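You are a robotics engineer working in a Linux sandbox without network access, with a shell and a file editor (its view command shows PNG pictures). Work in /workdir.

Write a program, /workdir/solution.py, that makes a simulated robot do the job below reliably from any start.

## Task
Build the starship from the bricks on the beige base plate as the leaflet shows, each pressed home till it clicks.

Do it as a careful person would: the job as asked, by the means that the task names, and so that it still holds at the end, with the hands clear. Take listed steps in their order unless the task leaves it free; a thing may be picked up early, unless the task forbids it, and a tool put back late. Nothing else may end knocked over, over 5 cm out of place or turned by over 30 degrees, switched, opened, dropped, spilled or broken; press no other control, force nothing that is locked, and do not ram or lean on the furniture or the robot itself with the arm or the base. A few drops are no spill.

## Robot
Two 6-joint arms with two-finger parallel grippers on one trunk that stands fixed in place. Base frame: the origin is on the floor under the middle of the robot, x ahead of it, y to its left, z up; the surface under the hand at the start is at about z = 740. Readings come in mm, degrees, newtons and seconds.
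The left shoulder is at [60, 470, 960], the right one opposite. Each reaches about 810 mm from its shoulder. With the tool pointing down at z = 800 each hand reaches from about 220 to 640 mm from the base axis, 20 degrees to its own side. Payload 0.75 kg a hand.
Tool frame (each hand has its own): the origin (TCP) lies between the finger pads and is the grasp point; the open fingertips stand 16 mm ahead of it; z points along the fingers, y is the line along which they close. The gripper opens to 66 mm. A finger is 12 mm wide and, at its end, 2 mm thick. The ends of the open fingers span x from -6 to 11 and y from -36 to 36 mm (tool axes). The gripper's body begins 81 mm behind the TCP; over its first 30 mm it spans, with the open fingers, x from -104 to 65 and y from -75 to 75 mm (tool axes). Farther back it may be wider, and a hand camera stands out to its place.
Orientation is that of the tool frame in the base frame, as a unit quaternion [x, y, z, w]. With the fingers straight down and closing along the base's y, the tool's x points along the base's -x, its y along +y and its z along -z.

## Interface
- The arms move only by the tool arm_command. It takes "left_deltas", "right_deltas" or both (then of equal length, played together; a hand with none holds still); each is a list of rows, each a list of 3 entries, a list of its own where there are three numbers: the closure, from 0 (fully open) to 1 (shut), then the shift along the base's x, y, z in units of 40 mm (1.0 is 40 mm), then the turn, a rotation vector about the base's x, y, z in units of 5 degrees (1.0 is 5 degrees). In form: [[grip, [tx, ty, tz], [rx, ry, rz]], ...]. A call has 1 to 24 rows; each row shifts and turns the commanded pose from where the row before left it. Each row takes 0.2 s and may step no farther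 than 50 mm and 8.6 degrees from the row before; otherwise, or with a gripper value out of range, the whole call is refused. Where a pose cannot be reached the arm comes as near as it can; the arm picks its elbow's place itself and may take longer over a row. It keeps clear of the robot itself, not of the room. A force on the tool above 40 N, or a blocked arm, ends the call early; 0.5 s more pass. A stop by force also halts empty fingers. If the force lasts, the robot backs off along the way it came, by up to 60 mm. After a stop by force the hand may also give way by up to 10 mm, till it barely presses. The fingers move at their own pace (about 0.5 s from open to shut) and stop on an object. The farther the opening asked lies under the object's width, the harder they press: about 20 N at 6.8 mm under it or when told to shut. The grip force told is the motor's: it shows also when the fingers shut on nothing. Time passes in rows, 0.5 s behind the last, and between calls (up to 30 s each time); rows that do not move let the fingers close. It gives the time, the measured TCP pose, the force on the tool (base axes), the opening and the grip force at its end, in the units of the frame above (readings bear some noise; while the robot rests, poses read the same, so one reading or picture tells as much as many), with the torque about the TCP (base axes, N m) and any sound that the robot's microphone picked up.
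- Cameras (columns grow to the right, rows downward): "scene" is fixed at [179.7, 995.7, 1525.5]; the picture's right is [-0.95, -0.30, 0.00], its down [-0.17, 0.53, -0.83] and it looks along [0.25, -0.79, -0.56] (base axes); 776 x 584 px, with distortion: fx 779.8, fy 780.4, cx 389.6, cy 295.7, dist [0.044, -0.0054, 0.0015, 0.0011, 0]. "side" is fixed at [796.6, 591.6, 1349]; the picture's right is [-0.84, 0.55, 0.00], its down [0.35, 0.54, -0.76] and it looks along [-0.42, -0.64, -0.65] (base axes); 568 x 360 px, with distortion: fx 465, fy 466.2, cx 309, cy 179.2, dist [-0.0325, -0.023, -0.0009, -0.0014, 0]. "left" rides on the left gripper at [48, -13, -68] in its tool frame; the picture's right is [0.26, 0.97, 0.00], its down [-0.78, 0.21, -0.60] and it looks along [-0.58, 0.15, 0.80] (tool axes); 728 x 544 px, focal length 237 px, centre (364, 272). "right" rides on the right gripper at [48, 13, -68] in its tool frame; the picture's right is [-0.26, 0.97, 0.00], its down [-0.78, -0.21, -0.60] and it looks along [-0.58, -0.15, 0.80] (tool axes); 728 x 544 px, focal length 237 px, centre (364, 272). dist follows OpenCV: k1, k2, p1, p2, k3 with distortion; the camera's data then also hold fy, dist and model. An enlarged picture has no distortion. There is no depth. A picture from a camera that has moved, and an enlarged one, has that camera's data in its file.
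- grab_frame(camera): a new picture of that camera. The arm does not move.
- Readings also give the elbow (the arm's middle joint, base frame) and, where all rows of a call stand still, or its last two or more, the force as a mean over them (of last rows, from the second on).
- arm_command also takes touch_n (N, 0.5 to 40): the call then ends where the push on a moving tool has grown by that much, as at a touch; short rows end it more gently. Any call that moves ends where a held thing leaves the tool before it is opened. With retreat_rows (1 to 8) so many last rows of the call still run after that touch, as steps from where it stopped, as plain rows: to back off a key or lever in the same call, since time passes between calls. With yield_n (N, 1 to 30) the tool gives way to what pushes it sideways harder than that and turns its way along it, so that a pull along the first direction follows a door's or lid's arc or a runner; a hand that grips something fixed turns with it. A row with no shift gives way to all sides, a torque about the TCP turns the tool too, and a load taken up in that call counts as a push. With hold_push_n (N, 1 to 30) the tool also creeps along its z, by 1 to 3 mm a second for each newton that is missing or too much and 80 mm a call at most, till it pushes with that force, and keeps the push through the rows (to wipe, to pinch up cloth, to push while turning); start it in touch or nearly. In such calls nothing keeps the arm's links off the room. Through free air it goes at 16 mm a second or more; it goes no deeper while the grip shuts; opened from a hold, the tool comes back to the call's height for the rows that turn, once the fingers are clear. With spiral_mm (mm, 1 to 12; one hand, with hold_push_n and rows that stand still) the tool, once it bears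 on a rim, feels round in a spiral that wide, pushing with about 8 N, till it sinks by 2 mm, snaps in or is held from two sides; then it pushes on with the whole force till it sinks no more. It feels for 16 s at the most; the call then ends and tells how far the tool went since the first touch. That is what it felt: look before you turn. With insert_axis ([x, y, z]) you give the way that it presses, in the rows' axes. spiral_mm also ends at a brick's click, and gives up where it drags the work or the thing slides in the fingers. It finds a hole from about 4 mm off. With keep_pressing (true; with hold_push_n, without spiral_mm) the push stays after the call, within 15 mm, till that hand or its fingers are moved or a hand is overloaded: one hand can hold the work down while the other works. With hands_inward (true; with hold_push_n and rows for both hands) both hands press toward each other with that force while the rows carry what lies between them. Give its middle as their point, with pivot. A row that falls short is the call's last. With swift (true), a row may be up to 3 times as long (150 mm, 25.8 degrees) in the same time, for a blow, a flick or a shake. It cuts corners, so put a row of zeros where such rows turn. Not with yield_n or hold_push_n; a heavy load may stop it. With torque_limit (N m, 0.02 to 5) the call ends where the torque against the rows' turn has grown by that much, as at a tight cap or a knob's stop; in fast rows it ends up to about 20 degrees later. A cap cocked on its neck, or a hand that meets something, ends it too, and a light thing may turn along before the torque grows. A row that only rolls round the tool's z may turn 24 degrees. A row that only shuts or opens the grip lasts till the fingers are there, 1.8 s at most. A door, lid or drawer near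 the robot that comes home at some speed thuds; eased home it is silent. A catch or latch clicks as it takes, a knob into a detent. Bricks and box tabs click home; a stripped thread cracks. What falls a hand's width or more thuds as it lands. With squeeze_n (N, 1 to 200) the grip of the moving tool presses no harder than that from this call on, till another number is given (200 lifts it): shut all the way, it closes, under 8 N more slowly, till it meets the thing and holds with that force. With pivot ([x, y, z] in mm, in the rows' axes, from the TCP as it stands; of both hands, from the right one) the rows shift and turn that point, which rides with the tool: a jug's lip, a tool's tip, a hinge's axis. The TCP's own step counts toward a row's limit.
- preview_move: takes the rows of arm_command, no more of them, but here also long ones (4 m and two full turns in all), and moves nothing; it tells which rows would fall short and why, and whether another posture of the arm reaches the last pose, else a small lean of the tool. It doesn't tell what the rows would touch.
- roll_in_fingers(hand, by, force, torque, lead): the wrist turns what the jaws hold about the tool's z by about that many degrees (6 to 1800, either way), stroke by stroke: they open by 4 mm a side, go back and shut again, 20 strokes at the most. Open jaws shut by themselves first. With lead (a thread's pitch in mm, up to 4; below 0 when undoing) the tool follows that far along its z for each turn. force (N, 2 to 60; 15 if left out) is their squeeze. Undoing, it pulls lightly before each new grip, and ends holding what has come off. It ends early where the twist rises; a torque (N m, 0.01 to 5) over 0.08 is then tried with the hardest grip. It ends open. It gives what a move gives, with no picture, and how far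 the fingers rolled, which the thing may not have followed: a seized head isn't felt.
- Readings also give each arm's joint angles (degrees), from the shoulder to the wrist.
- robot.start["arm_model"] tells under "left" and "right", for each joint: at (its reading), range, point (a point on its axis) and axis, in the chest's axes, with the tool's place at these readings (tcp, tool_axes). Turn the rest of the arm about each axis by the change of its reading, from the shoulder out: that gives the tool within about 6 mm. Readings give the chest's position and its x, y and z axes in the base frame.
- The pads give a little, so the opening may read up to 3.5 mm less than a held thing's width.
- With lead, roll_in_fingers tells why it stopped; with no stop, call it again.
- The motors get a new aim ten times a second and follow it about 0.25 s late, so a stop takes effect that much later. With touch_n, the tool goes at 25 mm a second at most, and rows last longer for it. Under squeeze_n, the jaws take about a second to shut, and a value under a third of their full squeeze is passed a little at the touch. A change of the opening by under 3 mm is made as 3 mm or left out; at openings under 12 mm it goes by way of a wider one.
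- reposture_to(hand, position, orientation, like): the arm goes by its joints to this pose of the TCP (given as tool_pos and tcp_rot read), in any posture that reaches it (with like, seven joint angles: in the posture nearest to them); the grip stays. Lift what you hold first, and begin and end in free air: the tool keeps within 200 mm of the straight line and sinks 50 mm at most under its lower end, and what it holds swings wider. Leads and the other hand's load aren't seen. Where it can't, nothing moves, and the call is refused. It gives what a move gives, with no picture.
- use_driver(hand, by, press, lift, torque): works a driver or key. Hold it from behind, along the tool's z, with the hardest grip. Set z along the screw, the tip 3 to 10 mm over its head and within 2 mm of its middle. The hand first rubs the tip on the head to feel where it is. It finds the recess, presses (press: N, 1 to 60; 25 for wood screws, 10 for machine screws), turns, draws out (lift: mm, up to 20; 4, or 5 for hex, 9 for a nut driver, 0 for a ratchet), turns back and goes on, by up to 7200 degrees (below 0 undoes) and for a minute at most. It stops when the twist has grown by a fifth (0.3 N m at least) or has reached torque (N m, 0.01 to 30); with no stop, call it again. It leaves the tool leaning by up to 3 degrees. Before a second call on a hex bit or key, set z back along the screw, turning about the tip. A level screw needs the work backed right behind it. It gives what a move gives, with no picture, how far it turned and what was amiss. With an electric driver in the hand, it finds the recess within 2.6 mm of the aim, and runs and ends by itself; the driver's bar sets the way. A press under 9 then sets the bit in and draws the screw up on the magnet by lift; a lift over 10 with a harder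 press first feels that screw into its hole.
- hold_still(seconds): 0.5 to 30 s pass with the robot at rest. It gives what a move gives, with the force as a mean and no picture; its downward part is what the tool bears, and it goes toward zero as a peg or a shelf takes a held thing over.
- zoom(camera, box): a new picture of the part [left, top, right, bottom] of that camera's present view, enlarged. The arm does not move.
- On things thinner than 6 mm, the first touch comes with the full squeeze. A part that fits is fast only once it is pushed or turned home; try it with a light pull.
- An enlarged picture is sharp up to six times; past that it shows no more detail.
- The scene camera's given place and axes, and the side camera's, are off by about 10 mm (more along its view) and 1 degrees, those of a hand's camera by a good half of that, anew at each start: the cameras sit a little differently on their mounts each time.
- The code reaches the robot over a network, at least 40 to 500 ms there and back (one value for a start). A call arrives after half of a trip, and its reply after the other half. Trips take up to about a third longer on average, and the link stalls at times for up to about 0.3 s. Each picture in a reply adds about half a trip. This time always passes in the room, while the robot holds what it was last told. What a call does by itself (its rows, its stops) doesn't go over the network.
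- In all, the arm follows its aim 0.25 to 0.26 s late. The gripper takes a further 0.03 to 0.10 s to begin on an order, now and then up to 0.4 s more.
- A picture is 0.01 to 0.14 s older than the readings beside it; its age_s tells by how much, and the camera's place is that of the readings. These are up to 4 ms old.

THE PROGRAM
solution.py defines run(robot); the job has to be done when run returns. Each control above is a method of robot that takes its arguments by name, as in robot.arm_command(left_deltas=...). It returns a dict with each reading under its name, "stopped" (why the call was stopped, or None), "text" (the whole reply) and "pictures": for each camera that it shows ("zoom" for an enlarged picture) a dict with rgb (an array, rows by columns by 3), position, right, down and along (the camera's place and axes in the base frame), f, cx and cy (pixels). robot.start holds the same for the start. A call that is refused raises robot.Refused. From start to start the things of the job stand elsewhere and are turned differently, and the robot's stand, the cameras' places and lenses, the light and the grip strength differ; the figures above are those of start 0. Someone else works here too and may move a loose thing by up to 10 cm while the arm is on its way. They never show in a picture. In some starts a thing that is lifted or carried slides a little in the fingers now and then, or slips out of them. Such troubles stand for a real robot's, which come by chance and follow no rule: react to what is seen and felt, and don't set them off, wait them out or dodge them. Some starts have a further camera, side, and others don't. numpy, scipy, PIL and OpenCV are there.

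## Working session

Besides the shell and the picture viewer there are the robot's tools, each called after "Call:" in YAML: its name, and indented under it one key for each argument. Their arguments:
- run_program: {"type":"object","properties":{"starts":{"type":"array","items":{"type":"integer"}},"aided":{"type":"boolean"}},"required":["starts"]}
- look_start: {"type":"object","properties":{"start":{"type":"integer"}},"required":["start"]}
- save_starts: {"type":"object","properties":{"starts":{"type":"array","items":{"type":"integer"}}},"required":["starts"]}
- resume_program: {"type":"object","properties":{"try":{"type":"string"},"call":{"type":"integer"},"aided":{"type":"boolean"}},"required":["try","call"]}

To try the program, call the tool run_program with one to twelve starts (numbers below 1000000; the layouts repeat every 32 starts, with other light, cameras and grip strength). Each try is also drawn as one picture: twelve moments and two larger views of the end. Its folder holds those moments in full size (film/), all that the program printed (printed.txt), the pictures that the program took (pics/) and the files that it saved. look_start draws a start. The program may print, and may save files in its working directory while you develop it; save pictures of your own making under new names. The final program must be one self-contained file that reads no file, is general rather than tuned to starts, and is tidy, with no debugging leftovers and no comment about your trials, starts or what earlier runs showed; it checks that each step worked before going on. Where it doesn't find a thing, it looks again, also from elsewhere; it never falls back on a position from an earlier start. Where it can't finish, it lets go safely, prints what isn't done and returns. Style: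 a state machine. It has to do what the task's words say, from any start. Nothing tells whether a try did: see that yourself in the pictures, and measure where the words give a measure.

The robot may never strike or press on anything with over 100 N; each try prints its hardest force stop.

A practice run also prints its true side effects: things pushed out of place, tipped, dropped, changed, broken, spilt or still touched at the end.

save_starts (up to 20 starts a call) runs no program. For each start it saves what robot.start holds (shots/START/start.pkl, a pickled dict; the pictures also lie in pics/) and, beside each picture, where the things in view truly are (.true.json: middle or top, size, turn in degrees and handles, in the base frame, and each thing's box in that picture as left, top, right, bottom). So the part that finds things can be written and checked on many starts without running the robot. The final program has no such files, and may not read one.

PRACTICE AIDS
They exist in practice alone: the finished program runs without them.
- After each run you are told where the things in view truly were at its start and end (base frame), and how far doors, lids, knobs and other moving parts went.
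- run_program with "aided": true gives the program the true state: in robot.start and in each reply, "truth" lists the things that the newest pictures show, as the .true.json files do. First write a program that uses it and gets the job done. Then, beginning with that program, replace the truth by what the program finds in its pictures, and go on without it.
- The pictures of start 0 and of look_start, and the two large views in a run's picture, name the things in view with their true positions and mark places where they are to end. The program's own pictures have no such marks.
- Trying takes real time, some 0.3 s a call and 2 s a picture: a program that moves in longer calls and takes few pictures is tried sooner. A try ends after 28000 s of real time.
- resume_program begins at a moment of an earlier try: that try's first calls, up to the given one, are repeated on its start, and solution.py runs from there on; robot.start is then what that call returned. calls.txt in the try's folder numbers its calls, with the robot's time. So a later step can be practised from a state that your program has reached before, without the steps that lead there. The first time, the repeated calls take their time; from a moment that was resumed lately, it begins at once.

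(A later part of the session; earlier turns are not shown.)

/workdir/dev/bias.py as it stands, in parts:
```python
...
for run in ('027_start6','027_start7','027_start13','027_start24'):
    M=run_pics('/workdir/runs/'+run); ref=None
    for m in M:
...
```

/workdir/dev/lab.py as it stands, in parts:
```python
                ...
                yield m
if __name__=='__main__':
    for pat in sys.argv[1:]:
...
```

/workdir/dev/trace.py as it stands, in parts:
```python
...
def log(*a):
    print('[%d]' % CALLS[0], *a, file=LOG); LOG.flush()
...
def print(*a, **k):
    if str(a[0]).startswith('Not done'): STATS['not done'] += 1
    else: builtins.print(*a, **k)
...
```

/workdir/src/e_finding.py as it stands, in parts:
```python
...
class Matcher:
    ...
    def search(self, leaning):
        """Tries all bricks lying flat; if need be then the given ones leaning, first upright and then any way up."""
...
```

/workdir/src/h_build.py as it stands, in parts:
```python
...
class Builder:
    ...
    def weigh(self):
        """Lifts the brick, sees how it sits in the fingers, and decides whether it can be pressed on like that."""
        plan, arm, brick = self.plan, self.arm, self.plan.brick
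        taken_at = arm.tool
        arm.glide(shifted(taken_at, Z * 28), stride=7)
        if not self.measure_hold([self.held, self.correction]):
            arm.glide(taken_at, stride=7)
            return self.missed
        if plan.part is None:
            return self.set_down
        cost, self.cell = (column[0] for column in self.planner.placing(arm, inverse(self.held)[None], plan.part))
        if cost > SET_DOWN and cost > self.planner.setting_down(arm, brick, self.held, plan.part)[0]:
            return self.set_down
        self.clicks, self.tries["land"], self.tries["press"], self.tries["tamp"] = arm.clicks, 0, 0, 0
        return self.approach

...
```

```bash
cd /workdir/runs; grep -v "text\|started" 028_start5/log.txt | awk -F'[][]' '$2>=88 && $2<=281' | cut -c1-150 | grep -v "slide meant"; echo; grep -n "text" 028_start5/log.txt | cut -c1-220 | tail -12
```

```text
[88]    id 88 [342. 275. 754.] none 1.7s
[90]    id 90 [289. 288. 746.] red 2x2 slope 0.92 [ 1.5 -1.6 -0.8] down [ 0. -0. -1.] 1.5s
[92]    id 92 [679. 184. 746.] blue 2x2 slope 0.91 [ 5.7 -0.9 -0.9] down [-0.  0. -1.] 1.9s
[93]    id 93 [603. 271. 754.] none 1.8s
[93]    id 71 [ 333. -359.  754.] none 5.2s
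[93]    id 73 [ 594. -361.  754.] none 5.4s
[93]    id 87 [482. 272. 754.] white 2x3 slope 0.87 [-9.   3.9 -0.7] down [ 0.  0. -1.] 2.7s
[93]    id 88 [342. 275. 754.] none 4.7s
[93]    id 93 [603. 271. 754.] none 4.7s
[93] LAY_OUT t=222 
[93]    home [-17. -17.   0.   0.   0.   0.] cost 3.0 missing []
[93] CHOOSE t=222 built 0, loose 19 drift [17. 17.  0.]
[93] INSPECT t=222 dark grey 2x4 for 2 at [377.   6. 754.]: right cost 4.5 tilt 15 heading 95 twist 0 opening 24
[96]    id 96 [377.   6. 754.] dark grey 2x4 0.86 [-0.5  0.1  0.2] down [-0.  0. -1.] 1.2s
[96] GRASP t=259 dark grey 2x4 for 2 at [376.   6. 754.]: right cost 4.5 tilt 15 heading 95 twist 0 opening 24 corr [-0.  -0.1  0.2]
[105]    settle True 3 [1.1 0.9 0.1 1.2 0.9 0.7]
[108]    hold True 0.88 [-1.1  0.1 -0.1 -0.8 -1.3  0.1] y 0.09 w 14.6 33.2
[108] APPROACH t=277 cost 3.6
[108]    corners [(-1, 1), (-1, -1), (1, 1)] tilt 13 heading 69 bearing 42 J [ 41.  55.  57.   8.  53. -33.] away [0. 0.]
[111]    approach out [3.78 1.69] h 25.35 rot [-8.8 -6.8  0.2]  b 0.88 pl 0.85 0.96 [-0.3  0.6 -0.2 -0.2] Fz 2.0
[111] LAND t=282 
[115]    land     out [0.06 0.80] h 0.83 rot [-9.1 -7.3  0.1]  b 0.88 pl 0.80 0.89 [ 0.2  0.3 -0.1  0.1] Fz 4.6
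[118]    hook     out [-0.21 -0.10] h 0.86 rot [-9.4 -7.8 -0.3]  b 0.88 pl 0.80 0.89 [-1.1 -0.6 -0.1  0.2] Fz 3.9
[121]    level    out [-0.13 -0.03] h 0.78 rot [-0.5 -0.7  0.1] mid h 0.98 mis 0.12 b 0.88 pl 0.84 0.94 [-1.7 -0.9 -0.2  0. ] Fz 5.0
[122]    push 15 F [6.0, 5.6, 13.2]
[125]    press    out [-0.12 -0.04] h -0.01 rot [-0.5 -0.4  0.2] mid h 0.11 mis 0.55 b 0.88 pl 0.83 0.93 [ 2.2  1.4 -0.4  0.2] Fz 13.5
[126]    push 22 F [2.7, 2.9, 20.2]
[127]      HEARD click
[128]    push 2 F [-5.0, -4.1, 1.5]
[128] RELEASE t=310 
[132]    verify   out [0.02 0.11] h 0.10 rot [ 1.  -0.2  0.2] mid h 0.04 mis 0.53 b 0.88 pl 0.83 0.91 [ 3.5  1.6 -0.6  0.2] Fz -2.3
[132] CHOOSE t=317 built 1, loose 18 drift [-3.8 -1.3  0.3]
[132] INSPECT t=317 dark grey 2x4 for 2 at [336.  25. 754.]: right cost 4.8 tilt 15 heading 101 twist 0 opening 24
[134]    id 134 [336.  25. 754.] dark grey 2x4 0.86 [-0.6  0.9  0.3] down [-0.  0. -1.] 1.1s
[134] GRASP t=322 dark grey 2x4 for 2 at [335.  26. 754.]: right cost 4.8 tilt 15 heading 101 twist 0 opening 24 corr [ 0.  -0.2  0.3]
[140]    settle True 0 [-0.2  0.2 -0.1  0.2 -0.1  0.1]
[143]    hold True 0.80 [-0.4  0.  -0.3  0.4 -0.1 -0. ] y 0.02 w 14.6 33.0
[143] APPROACH t=336 cost 4.0
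[143]    corners [(1, 1)] tilt 15 heading 69 bearing 43 J [ 42.  55.  58.   9.  52. -33.] away [1. 0.]
[146]    approach out [1.36 3.04] h 27.13 rot [-8.8  7.   0.1]  b 0.80 pl 0.80 0.94 [0.2 0.4 0.2 0. ] Fz 1.5
[146] LAND t=341 
[150]    land     out [2.69 1.69] h 1.55 rot [-9.3  6.5  0. ]  b 0.80 pl 0.82 0.93 [ 1.5 -0.6 -0.4  0. ] Fz 9.0
[153]    hook     out [0.64 1.14] h 0.66 rot [-9.   6.9 -0.3]  b 0.80 pl 0.82 0.93 [-0.6  1.4  0.1  0.1] Fz 3.4
[156]    hook     out [0.07 -0.16] h 0.51 rot [-8.9  7.  -0.6]  b 0.80 pl 0.82 0.93 [-0.1 -0.4 -0.1 -0.2] Fz 7.5
[159]    level    out [0.14 -0.04] h 1.25 rot [-0.4 -0.5  0.1] mid h 1.17 mis 0.29 b 0.80 pl 0.82 0.93 [ 2.1 -0.5  0.2 -0.1] Fz -1.3
[160]    push 15 F [4.5, 4.5, 13.9]
[163]    press    out [0.15 -0.02] h 0.21 rot [-0.8 -0.3  0.1] mid h 0.21 mis 0.44 b 0.80 pl 0.82 0.93 [-1.8  1.4 -0.5  0.2] Fz 12.1
[164]    push 22 F [4.2, 4.4, 20.6]
[165]      HEARD click
[166]    push 2 F [3.9, 3.3, 1.6]
[166] RELEASE t=373 
[169]    verify   out [0.26 -0.06] h -0.33 rot [ 0.2 -0.6  0.3] mid h -0.48 mis 0.42 b 0.80 pl 0.80 0.93 [-2.5  5.6  0.7  0.2] Fz -2.6
[169] CHOOSE t=377 built 2, loose 17 drift [-10.9   0.1   0.5]
[169] INSPECT t=377 white 2x3 slope for 3 at [ 288. -344.  745.]: right cost 12.6 tilt -25 heading 45 twist 0 opening 24
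[171]    id 171 [ 288. -344.  745.] white 2x3 slope 0.80 [-0.5  1.8 -0.4] down [ 0. -0. -1.] 0.9s
[171] GRASP t=383 white 2x3 slope for 3 at [ 288. -342.  745.]: right cost 12.7 tilt -24 heading 46 twist 0 opening 24 corr [ 0.  -0.  -0.4]
[177]    settle True 0 [-0.5 -0.8 -0.7  0.   0.3  0. ]
[180]    hold True 0.74 [ 0.7  0.2  1.3  0.1 -1.6  0.1] y 0.24 w 14.6 32.9
[180]    setting_down 18.6 [387. -29. 769.] tilt -25 heading -59
[180] APPROACH t=397 cost 11.5
[180]    corners [(1, -1)] tilt -26 heading -110 bearing 44 J [ 41.  52.  68.  21.  36. 137.] away [1. 0.]
[182]      travel miss [ 0.7  0.1  6.5  0.3 -0.1  0.1] joints [ 40.  58.  49.  20.  59. 144.]
[184]    hold True 0.78 [-0.5 -0.   1.6  0.3 -1.9  0. ] y 0.23 w 14.6 33.2
[184]    approach out [1.91 1.14] h 17.98 rot [ 9.   9.5 -0. ]  b 0.78 pl 0.83 0.94 [-0.4 -0.1 -0.5  0.1] Fz 0.5
[184] LAND t=406 
[188]    hold True 0.79 [ 0.2  0.  -0.1  0.3  0.7  0.2] y 0.24 w 14.6 32.8
[188]    land     out [2.47 -0.46] h 3.00 rot [9.1 5.9 1.2]  b 0.79 pl 0.82 0.97 [ 1.7  0.7  0.  -1. ] Fz 4.8
[191]    hold True 0.79 [ 0.1  0.  -0.   0.5  0.7  0.2] y 0.25 w 14.6 32.9
[191]    hook     out [1.49 0.58] h 1.96 rot [9.8 5.5 1.2]  b 0.79 pl 0.82 0.98 [-1.1 -0.3 -0.1 -0. ] Fz 3.7
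[194]    hook     out [1.38 0.75] h 1.92 rot [9.9 5.7 1.3]  b 0.79 pl 0.82 0.98 [-0.6 -0.3 -0.1  0. ] Fz 4.3
[197]    hook     out [1.15 0.89] h 1.89 rot [10.   5.6  1.5]  b 0.79 pl 0.82 0.98 [-0.2  0.  -0.1  0. ] Fz 5.5
[200]    hook     out [1.11 0.85] h 1.85 rot [10.2  5.8  1.8]  b 0.79 pl 0.82 0.98 [-0.7 -0.2 -0.1 -0.1] Fz 4.4
[203]    hook     out [0.51 1.36] h 1.71 rot [10.3  6.   2. ]  b 0.79 pl 0.82 0.97 [-0.6 -0.4  0.   0.1] Fz 5.4
[203] LAND t=431 
[208]    hold True 0.80 [ 0.3 -0.  -0.2 -0.9  2.9 -0.2] y 0.20 w 14.6 33.2
[208]    land     out [2.70 0.95] h 2.37 rot [ 7.9  3.7 -0.2]  b 0.80 pl 0.83 0.97 [ 2.2  0.9 -0.1 -0.1] Fz 7.5
[211]    hook     out [3.66 2.70] h 2.63 rot [ 7.8  3.9 -0.3]  b 0.80 pl 0.84 0.97 [-1.6 -0.9  0.1  0.1] Fz 4.0
[214]    hook     out [2.83 2.37] h 2.52 rot [ 8.3  4.4 -0.1]  b 0.80 pl 0.83 0.98 [-1.9 -1.3 -0.1  0.1] Fz 4.7
[217]    hook     out [2.62 2.44] h 2.47 rot [8.5 4.8 0.1]  b 0.80 pl 0.83 0.98 [-2.1 -1.1 -0.   0. ] Fz 3.7
[220]    hold True 0.80 [ 0.  -0.   0.1  0.1  2.   0.3] y 0.17 w 14.6 33.0
[220]    hook     out [2.70 2.54] h 2.52 rot [ 9.1  3.1 -0.1]  b 0.80 pl 0.83 0.98 [-1.9 -0.7  0.  -0. ] Fz 5.8
[223]    hook     out [1.79 1.51] h 1.83 rot [9.2 3.8 0.3]  b 0.80 pl 0.84 0.99 [-0.9 -1.2  0.3  0.1] Fz 3.5
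[223] LAND t=463 
[228]    hold True 0.79 [ 0.3  0.  -0.4  0.6  1.8  0.4] y 0.18 w 14.6 32.8
[228]    land     out [3.64 1.75] h 1.86 rot [ 9.8  4.5 -0.6]  b 0.79 pl 0.85 0.97 [ 0.6  0.5 -0.3 -0. ] Fz 9.8
[231]    hook     out [3.05 2.25] h 2.10 rot [10.2  5.1 -0.5]  b 0.79 pl 0.85 0.98 [-1.4 -0.7 -0.   0.2] Fz 5.1
[234]    hook     out [1.74 2.27] h 1.97 rot [10.3  5.6 -0.3]  b 0.79 pl 0.85 0.99 [ 0.1  0.2  0.2 -0.1] Fz 7.4
[237]    hold True 0.77 [ 0.2  0.  -0.2  0.2  1.9  0.6] y 0.20 w 14.6 33.4
[237]    hook     out [1.44 2.27] h 2.27 rot [11.   4.2 -0.9]  b 0.77 pl 0.85 0.99 [-0.2 -0.2  0.1  0. ] Fz 4.9
[240]    hook     out [0.65 1.68] h 1.54 rot [11.   4.6 -0.9]  b 0.77 pl 0.85 0.98 [ 0.2 -0.1 -0.1 -0. ] Fz 6.5
[243]    hook     out [1.60 1.43] h 1.50 rot [11.1  4.8 -0.9]  b 0.77 pl 0.85 0.99 [-0.2  0.1 -0.  -0. ] Fz 5.6
[243] LAND t=491 
[248]    land     out [3.29 1.36] h 1.16 rot [ 9.   6.3 -0.1]  b 0.77 pl 0.84 0.97 [ 0.2  0.3 -0.1 -0.1] Fz 8.5
[251]    hook     out [2.50 1.30] h 1.01 rot [ 9.7  7.3 -0.2]  b 0.77 pl 0.84 0.98 [-4.6 -2.6  0.2  0.2] Fz 4.0
[254]    hook     out [-0.75 -0.31] h 0.29 rot [10.3  8.1 -0.4]  b 0.77 pl 0.85 0.99 [-1.   1.6  0.1  0.3] Fz 4.2
[257]    hold True 0.71 [-0.6 -0.   0.7 -1.  -2.3 -1.3] y 0.17 w 14.6 33.2
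[257]    level    out [-0.30 0.08] h 0.92 rot [-1.6  1.7 -0.1] mid h 1.05 mis 0.30 b 0.71 pl 0.79 0.98 [1.4 1.1 0.2 0.8] Fz -1.9
[258]    push 15 F [-1.2, -0.3, 12.2]
[261]    hold True 0.72 [ 0.2 -0.2 -0.6  1.9  0.1  0.4] y -0.07 w 14.6 32.7
[261]    press    out [-0.33 -0.14] h 0.27 rot [0.4 2.3 0.1] mid h 0.66 mis 0.32 b 0.72 pl 0.80 0.97 [-2.6 -1.1 -0.5  0.6] Fz 12.2
[262]    push 22 F [3.9, 4.9, 20.0]
[265]    hold True 0.72 [ 0.6 -0.  -1.6  1.4  0.1  1.2] y -0.10 w 14.6 33.5
[265]    press    out [-0.26 -0.22] h 0.55 rot [ 1.9  2.7 -0.5] mid h 1.14 mis 0.38 b 0.72 pl 0.80 0.99 [-2.3 -1.2  0.1  0.4] Fz 18.7
[266]    push 2 F [2.5, 2.9, -0.7]
[266] RELEASE t=528 
[269]    verify   out [-0.57 -0.13] h -0.39 rot [0.4 3.4 0.3] mid h 0.18 mis 0.53 b 0.72 pl 0.79 0.92 [ 0.   0.2  0.5 -0. ] Fz -2.0
[269] TAMP t=532 
[272]    settle True 1 [ 0.3  0.2  1.   0.1 -0.2 -0.1]
[274]    push 24 F [8.1, 7.5, 20.9]
[275]    push 31 F [9.9, 9.5, 27.9]
[276]    push 37 F [8.5, 8.1, 34.8]
[277]      STOPPED stopped in row 2 (right hand): the force on the tool passed its limit at 50 N (the readings are from after the
[277]    push 46 F [0.1, -1.2, 3.9]
[278]    push 0 F [-2.2, -2.5, 1.7]
[281]    verify   out [-0.28 -0.12] h -1.00 rot [ 0.5  1.8 -0.1] mid h -0.68 mis 0.22 b 0.72 pl 0.79 0.91 [-2.2 -1.  -0.2 -0.1] Fz -2.3
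[281] TAMP t=551 

17:[0]      text right_joint angles: [51.7, 14.9, 0.0, 76.6, 0.1, 89.5, 51.4]
18:[0]      text right_elbow: [143.0, -364.0, 1234.9]
19:[0]      text chest position: [0.0, -0.0, 960.1]
20:[0]      text chest axes: [[1.0, 0.0, 0.0], [0.0, 1.0, 0.0], [0.0, 0.0, 1.0]]
22:[4]      text left_mean force: [0.42, -0.16, 1.81]
23:[4]      text right_mean force: [3.54, 1.49, 0.82]
24:[4]      text left joints allow a turn about the tool's z of: [190.0, -150.0]
25:[5]      text 2.36 times; it has an f, cx and cy of its own
27:[7]      text right joints allow a turn about the tool's z of: [150.0, -190.0]
83:[127]      text heard: click
187:[277]      text stops so far: 1, the hardest at 50 N
188:[277]      text stopped in row 2 (right hand): the force on the tool passed its limit at 50 N (the readings are from after the stop); the commanded pose is now the measured one
```

```bash
cd /workdir/dev; cat > summ.py <<'E'
"""summ.py RUN_START... : one line for each grasp"""
import re,sys,glob
def lines(run): return [l.rstrip() for l in open('/workdir/runs/%s/log.txt'%run)]
def summary(run):
    out=[];cur=None;t=0
    for l in lines(run):
        m=re.match(r'\[(\d+)\] +(.*)',l)
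        if not m: continue
        n,s=int(m[1]),m[2]; k=s.split(' ')[0]
        if (x:=re.search(r' t=(\d+)',s)): t=int(x[1])
        if k=='GRASP':
            x=re.search(r't=\d+ (.*) for (\w+) at .*: (\w)\w* cost (\S+) tilt (\S+) heading \S+ twist (\d+)',s)
            cur=['%4d t%4d %-15s %2s %s c%-4s t%-3s%s'%(n,t,x[1].replace('dark grey','dk').replace(' slope','S'),x[2][:2],x[3],x[4],x[5],' tw'+x[6] if x[6]!='0' else '')]; out.append(cur)
        elif k in('SEARCH','LAY_OUT','FINISH'): cur=['%4d t%4d %s'%(n,t,k)]; out.append(cur)
        elif cur is None: continue
        elif k=='corners': cur.append('T'+re.search(r'tilt (\S+)',s)[1])
        elif k=='LAND': cur.append(' L')
        elif k=='slide': cur.append('h')
        elif k=='level': cur.append('v')
        elif k=='push' and float(s.split()[1])>3: cur.append(' '+s.split()[1])
        elif k=='HEARD': cur.append('*' if 'click' in s else '{%s}'%s[6:])
        elif k=='STOPPED': cur.append('!')
        elif k=='hold' and 'False' in s: cur.append('(nohold)')
        elif 'LOST' in s: cur.append('(LOST)')
        elif k=='verify': cur.append(' |%s|'%(re.search(r'mid h (\S+)',s) or [0,'tilted'])[1])
        elif k in('TAMP','SET_DOWN','MISSED','DROPPED') or k.isupper() and k not in('CHOOSE','INSPECT','APPROACH','RELEASE','SURVEY','IDENTIFY'): cur.append(' '+k)
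        elif k=='home': cur.append(' '+s[s.index('cost'):])
    return [''.join(c[:1]+[' ']+c[1:]) for c in out]
if __name__=='__main__':
    for pat in sys.argv[1:]:
        for f in sorted(glob.glob('/workdir/runs/'+pat)):
            run=f.split('/')[-1]; w=re.findall(r'hold True.* w \S+ (\S+)','\n'.join(lines(run))); print('==',run,'grip',w[:1]); print('\n'.join(summary(run)))
E
python3 summ.py 028_start3 028_start6 028_start14 028_start24 028_start8
```

```text
== 028_start3 grip ['27.8']
 122 t 256 LAY_OUT  cost 1.6 missing ['dark grey 2x4', 'dark grey 2x4', 'red 2x2 slope', 'red 2x2 slope', 'red 2x2 slope', 'red 2x2 slope']
 125 t 293 dk 2x4           2 r c0.8  t0   T0 Lhv 15 22* |0.02|
 161 t 334 SEARCH 
 175 t 366 dk 2x4           2 r c3.2  t9   T10 Lhhv 15 22* |0.46|
 214 t 413 white 2x3S       3 r c6.9  t15  T13 Lhhv 15* |2.44|
 248 t 456 white 2x4        4 r c2.1  t0   T0 Lhv 15 22 |-0.22| TAMP* 24 |0.08|
 294 t 509 white 2x4        4 r c10.3 t14  tw14 T14 Lhhv 15 22 |0.46| TAMP 24* 31 |-0.40|
 346 t 570 red 2x2S         5 r c6.8  t-9  T-9 Lhhv 15* |-0.17|
 384 t 625 red 2x2S         5 l c11.0 t0    SET_DOWN
 404 t 660 red 2x2S         5 r c5.0  t15  T16 Lhhv* 15 |-0.58|
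 440 t 705 grey 2x6         6 r c1.1  t0   T0 Lv 15 22{pop} |0.16| TAMP 24 31* 37 |0.06|
 486 t 763 SEARCH 
 522 t 836 grey 2x6         6 l c10.0 t0    SET_DOWN
 546 t 874 grey 2x6         6 r c4.1  t10  T9 Lhv 15 22{pop} |0.63| TAMP* 24 |-0.56|
 595 t 933 white 2x3        7 r c2.7  t10  T10 Lhhv 15 22* |3.25|
 639 t 986 black 2x2        7 l c10.2 t0    SET_DOWN
 658 t1018 black 2x2        7 r c4.8  t5   T4 Lhv* 15{pop} |0.07|
 692 t1060 white 2x2S       8 r c4.0  t10  T9 Lhhhvvv 15* |0.31|
 738 t1127 black round      9 l c9.4  t0    SET_DOWN
 759 t1163 black round      9 r c4.1  t5   T4 Lhhv 15 22* |0.63|
 798 t1212 black round      9 r c58.6! t5   T4 Lhv 15 |0.61| TAMP 24 31 37*! 46 |0.89|
 847 t1276 red 2x4         10 l c12.7 t29   SET_DOWN
 865 t1308 red 2x4         10 r c2.0  t5   T5 Lh*v 15 |1.18|
 896 t1351 blue 2x2S       11 l c15.1 t30   SET_DOWN
 919 t1387 blue 2x2S       11 r c2.6  t10  T12 Lhhv 15* |0.74|
 959 t1438 red 2x2S        12 l c7.3  t0    SET_DOWN
 978 t1471 red 2x2S        12 r c1.0  t0   T0 Lhv* 15 |0.76|
1013 t1519 red 2x2S        12 l c15.8 t30   SET_DOWN
1032 t1553 red 2x2S        12 r c2.5  t4   T4 Lhhhv 15* |0.31|
1070 t1604 white 2x3S      13 l c7.7  t0    SET_DOWN
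1089 t1637 white 2x3S      13 r c2.1  t5   T5 Lhhhhh Lhhhhh Lh
1148 t1701 FINISH  SET_DOWN
== 028_start6 grip ['33.0']
  93 t 172 LAY_OUT  cost 3.6 missing []
  97 t 213 dk 2x4           2 r c2.9  t4   T4 Lhv 15 22* |0.30|
 132 t 256 dk 2x4           2 r c7.2  t15  T14 Lhhv 15 22* |1.34|
 170 t 298 white 2x3S       3 r c10.0 t-19 T-19 Lhv 15* |-0.74|
 201 t 340 white 2x4        4 r c0.5  t0   T0 Lhv 15 22* |0.05|
 236 t 381 white 2x4        4 r c8.3  t15  T15 Lhv 15 22* 28 |0.06|
 273 t 421 red 2x2S         5 r c1.9  t5   T3 Lhhv* 15 |-0.25|
 312 t 468 red 2x2S         5 l c10.0 t20  T18 Lhhv* 15 |0.12|
 348 t 514 SEARCH 
 369 t 557 grey 2x6         6 r c1.4  t5   T4 Lhv 15 22* |0.01|
 405 t 603 grey 2x6         6 l c7.6  t19  T18 Lhhhv 15 22* |-0.01|
 449 t 659 white 2x3        7 r c7.1  t10  T9 Lhhv 15 22* |1.26|
 488 t 709 black 2x2        7 l c11.7 t0    SET_DOWN
 506 t 740 black 2x2        7 r c5.7  t10  T9 Lhv 15 22 Lhv 15* |0.68|
 560 t 806 white 2x2S       8 l c12.1 t0    SET_DOWN
 578 t 837 white 2x2S       8 r c6.5  t20  T18 Lhv 15* |0.47|
 609 t 878 black round      9 r c1.8  t0   T0 Lhv 15* |0.75|
 642 t 921 black round      9 l c5.8  t9   T9 Lhv 15* |0.89|
 673 t 961 red 2x4         10 l c9.2  t0    SET_DOWN
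 692 t 996 red 2x4         10 r c4.4  t14  T14 Lhhv 15 22* |0.21|
 731 t1046 blue 2x2S       11 l c20.9 t35  tw14  SET_DOWN
 750 t1078 blue 2x2S       11 r c5.1  t15  T14 Lhv 15* |1.04|
 782 t1122 red 2x2S        12 l c7.5  t0    SET_DOWN
 802 t1158 red 2x2S        12 r c3.2  t9   T9 Lhv 15* |0.60|
 832 t1195 red 2x2S        12 r c26.6 t30  tw29  SET_DOWN
 851 t1229 red 2x2S        12 l c6.8  t14  T15 Lhv 15* |0.94|
 882 t1270 white 2x3S      13 l c9.4  t0    SET_DOWN
 901 t1304 white 2x3S      13 r c4.5  t14  T14 Lhv 15 22 |0.65| TAMP 24 31! 37 |0.87| TAMP 24 31! 37 |0.90|
 965 t1376 white 2x3S      13 r c2.4  t4   T4(LOST)
== 028_start14 grip ['21.8']
  94 t 178 LAY_OUT  cost 2.0 missing ['grey 2x6', 'grey 2x6']
  96 t 212 dk 2x4           2 l c1.3  t0   T0 Lhhv 15 22* |0.05|
 137 t 265 dk 2x4           2 r c9.9  t0    SET_DOWN
 155 t 299 dk 2x4           2 l c3.0  t9   T9 Lhhhv 15* 22 |0.18|
 195 t 345 white 2x3S       3 l c5.7  t15  T15 Lhhv 15* 22 |2.19|
 230 t 385 SEARCH 
 245 t 424 SEARCH 
 308 t 579 white 2x4        4 r c7.5  t0    SET_DOWN
 329 t 616 white 2x4        4 l c1.3  t0   T0 Lhhhv 15 22 |0.55| TAMP 24 31 37*! 46 |-0.12|
 387 t 684 white 2x4        4 r c10.0 t5    SET_DOWN
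 407 t 721 white 2x4        4 l c4.1  t10  T9 Lhv 15 22* |1.42|
 442 t 761 red 2x2S         5 l c1.3  t5   T4 Lhv 15* |-0.49|
 472 t 799 red 2x2S         5 l c6.2  t-9  T-6 Lhhv* 15 |-0.91|
 510 t 847 grey 2x6         6 l c0.4  t0   T0 Lhv 15 22 |-0.07| TAMP* 24 |-0.11|
 554 t 896 SEARCH 
 567 t 924 SEARCH 
 628 t1049 grey 2x6         6 r c8.9  t4    SET_DOWN
 651 t1089 grey 2x6         6 l c3.4  t9   T9 Lhhhv 15 22 |2.94| TAMP 24* 31 |2.03|
 704 t1152 black 2x2        7 l c3.4  t0   T0 Lhv 15* |0.14|
 736 t1195 white 2x3        7 r c10.8 t15   SET_DOWN
 758 t1231 white 2x3        7 l c3.8  t10  T10 Lhhv 15* 22 |2.34|
 796 t1276 white 2x2S       8 l c6.8  t20  T19 Lhvvv Lhhhvvv Lhhv 15* |0.65|
 875 t1371 black round      9 l c2.4  t0   T0 Lhvvv Lhhvv 15 22 |0.69| TAMP* 24 |0.48|
 946 t1454 black round      9 r c11.3 t0    SET_DOWN
 961 t1476 SEARCH 
 987 t1534 black round      9 l c5.5  t15  T14 Lhv 15* |-0.45|
1023 t1579 red 2x4         10 l c1.5  t4   T4 Lhv 15 22 |0.47| TAMP 24* 31 |-0.06|
1076 t1641 blue 2x2S       11 l c2.1  t5   T4 Lhhhv* 15 |1.31|
1112 t1685 red 2x2S        12 l c18.8 t20  tw29 
1126 t1700 FINISH  SET_DOWN
== 028_start24 grip ['33.0']
  93 t 178 LAY_OUT  cost 2.1 missing []
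  96 t 208 dk 2x4           2 r c5.9  t14  T16 Lhhv 15 22* |0.03|
 135 t 256 dk 2x4           2 r c10.9 t-5   SET_DOWN
 151 t 281 dk 2x4           2 r c4.5  t14  T14 Lhhhhhv 15 22* |0.64|
 198 t 334 white 2x3S       3 r c9.1  t20  T19 Lhv 15 22* |2.28|
 232 t 376 white 2x4        4 r c0.9  t0   T0 Lhv 15 22* 28 |-0.11|
 270 t 418 white 2x4        4 r c1.6  t4   T4 Lhhhv 15 22* |-0.19|
 311 t 468 red 2x2S         5 r c4.4  t10  T8 Lhhhhh Lhv 15* |-0.59|
 362 t 531 red 2x2S         5 r c6.6  t-13  SET_DOWN
 378 t 557 red 2x2S         5 r c3.2  t9   T10 Lhhhv 15* |-0.27|
 415 t 604 grey 2x6         6 r c1.6  t0   T0 Lhv 15{pop} 22* |-0.38|
 453 t 656 grey 2x6         6 l c11.3 t14   SET_DOWN
 473 t 692 grey 2x6         6 r c2.5  t0   T0 Lhv 15 22 |0.09| TAMP 24* 31 |-0.43|
 524 t 753 white 2x3        7 r c3.1  t10  T9 Lhv 15 22* |0.84|
 562 t 803 black 2x2        7 l c10.0 t0    SET_DOWN
 584 t 839 black 2x2        7 r c4.3  t10  T10 Lhv 15* |1.18|
 617 t 883 white 2x2S       8 l c12.4 t15   SET_DOWN
 635 t 915 white 2x2S       8 r c4.6  t14  T14 Lhv 15* |1.44|
 667 t 958 black round      9 r c2.1  t4   T5 Lhhv 15* |1.61|
 703 t1005 black round      9 l c9.5  t0    SET_DOWN
 721 t1038 black round      9 r c2.9  t0   T0 Lhv 15 |0.80| TAMP* 24 |0.51|
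 765 t1097 red 2x4         10 l c8.0  t0    SET_DOWN
 785 t1131 red 2x4         10 r c1.6  t4   T4 Lhv 15 22 |0.14| TAMP 24 31 37*! 46 |0.05|
 840 t1198 blue 2x2S       11 l c10.1 t0    SET_DOWN
 863 t1236 blue 2x2S       11 r c3.5  t10  T10 Lhhv 15* |0.62|
 896 t1279 red 2x2S        12 r c7.5  t0    SET_DOWN
 916 t1313 red 2x2S        12 r c1.2  t0   T0 Lhv 15* |0.35|
 948 t1357 red 2x2S        12 l c8.4  t0    SET_DOWN
 970 t1392 red 2x2S        12 r c2.5  t5   T5 Lhv* 15 |1.67|
1004 t1439 white 2x3S      13 l c9.2  t5    SET_DOWN
1022 t1472 white 2x3S      13 r c1.3  t4   T4 Lhv 15* 22 |2.15|
1054 t1509 FINISH 
== 028_start8 grip ['30.8']
  91 t 173 LAY_OUT  cost 0.1 missing ['dark grey 2x4', 'dark grey 2x4']
  94 t 202 dk 2x4           2 r c0.1  t0   T0 Lhhhvvv Lhv 15 22* |-0.20|
 149 t 263 SEARCH 
 163 t 296 dk 2x4           2 r c0.2  t0   T0 Lhv 15 22* |-0.09|
 197 t 338 white 2x3S       3 r c2.4  t0   T0 Lhv 15* |1.92|
 228 t 379 white 2x4        4 r c0.8  t0   T0 Lhv 15 22* |0.30|
 265 t 426 SEARCH 
 277 t 455 SEARCH 
 339 t 582 SEARCH 
```

```bash
cd /workdir; wc -l src/*.py dev/*.py; cat build.sh; ls runs | tail -20
```

```text
    91 src/a_base.py
   150 src/b_shapes.py
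   255 src/c_picture.py
   374 src/d_arm.py
   225 src/e_finding.py
   359 src/f_chart.py
   246 src/g_plan.py
   540 src/h_build.py
    14 dev/an7.py
    13 dev/an7b.py
     9 dev/an7c.py
     8 dev/an7d.py
    16 dev/an8.py
     8 dev/an9.py
    43 dev/base0.py
    12 dev/bias.py
    15 dev/col1.py
     9 dev/col2.py
     8 dev/col3.py
    42 dev/coll.py
   102 dev/common1.py
     9 dev/crop.py
    11 dev/crop2.py
    15 dev/data.py
    10 dev/dry.py
     6 dev/ed.py
    33 dev/env.py
    11 dev/err1.py
    26 dev/err2.py
   149 dev/exp1.py
    16 dev/exp10.py
    87 dev/exp11.py
    28 dev/exp12.py
    72 dev/exp13.py
    81 dev/exp14.py
    24 dev/exp2.py
    67 dev/exp3.py
    11 dev/exp4.py
    17 dev/exp5.py
    78 dev/exp6.py
    30 dev/exp7.py
    22 dev/exp8.py
    46 dev/exp9.py
    61 dev/fing1.py
    24 dev/g1.py
    22 dev/geo1.py
    15 dev/guard.py
    19 dev/id2.py
    16 dev/ident.py
    10 dev/ident1.py
     5 dev/ident2.py
    12 dev/k1.py
    28 dev/kin0.py
    22 dev/lab.py
    14 dev/mont.py
    40 dev/p1.py
     5 dev/p2.py
    37 dev/plate1.py
     1 dev/pre.py
    11 dev/quick.py
    30 dev/s1.py
    21 dev/s2.py
    28 dev/s3.py
    22 dev/s4.py
    17 dev/s5.py
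    20 dev/see.py
     5 dev/short.py
    21 dev/slope1.py
    13 dev/smoke.py
    32 dev/summ.py
    18 dev/t1.py
    14 dev/timing.py
   127 dev/trace.py
    13 dev/truth.py
     7 dev/v1.py
    17 dev/v2.py
     5 dev/v3.py
    12 dev/v4.py
  4152 total
#!/bin/bash
# usage: build.sh [dev files appended after src]
cd /workdir; cat src/*.py "$@" > solution.py; python3 -m py_compile solution.py && wc -l solution.py
023_start6
024_start13
024_start6
024_start7
025_start13
025_start6
025_start7
026_start13
026_start6
026_start7
027_start13
027_start24
027_start6
027_start7
028_start14
028_start24
028_start3
028_start5
028_start6
028_start8
```

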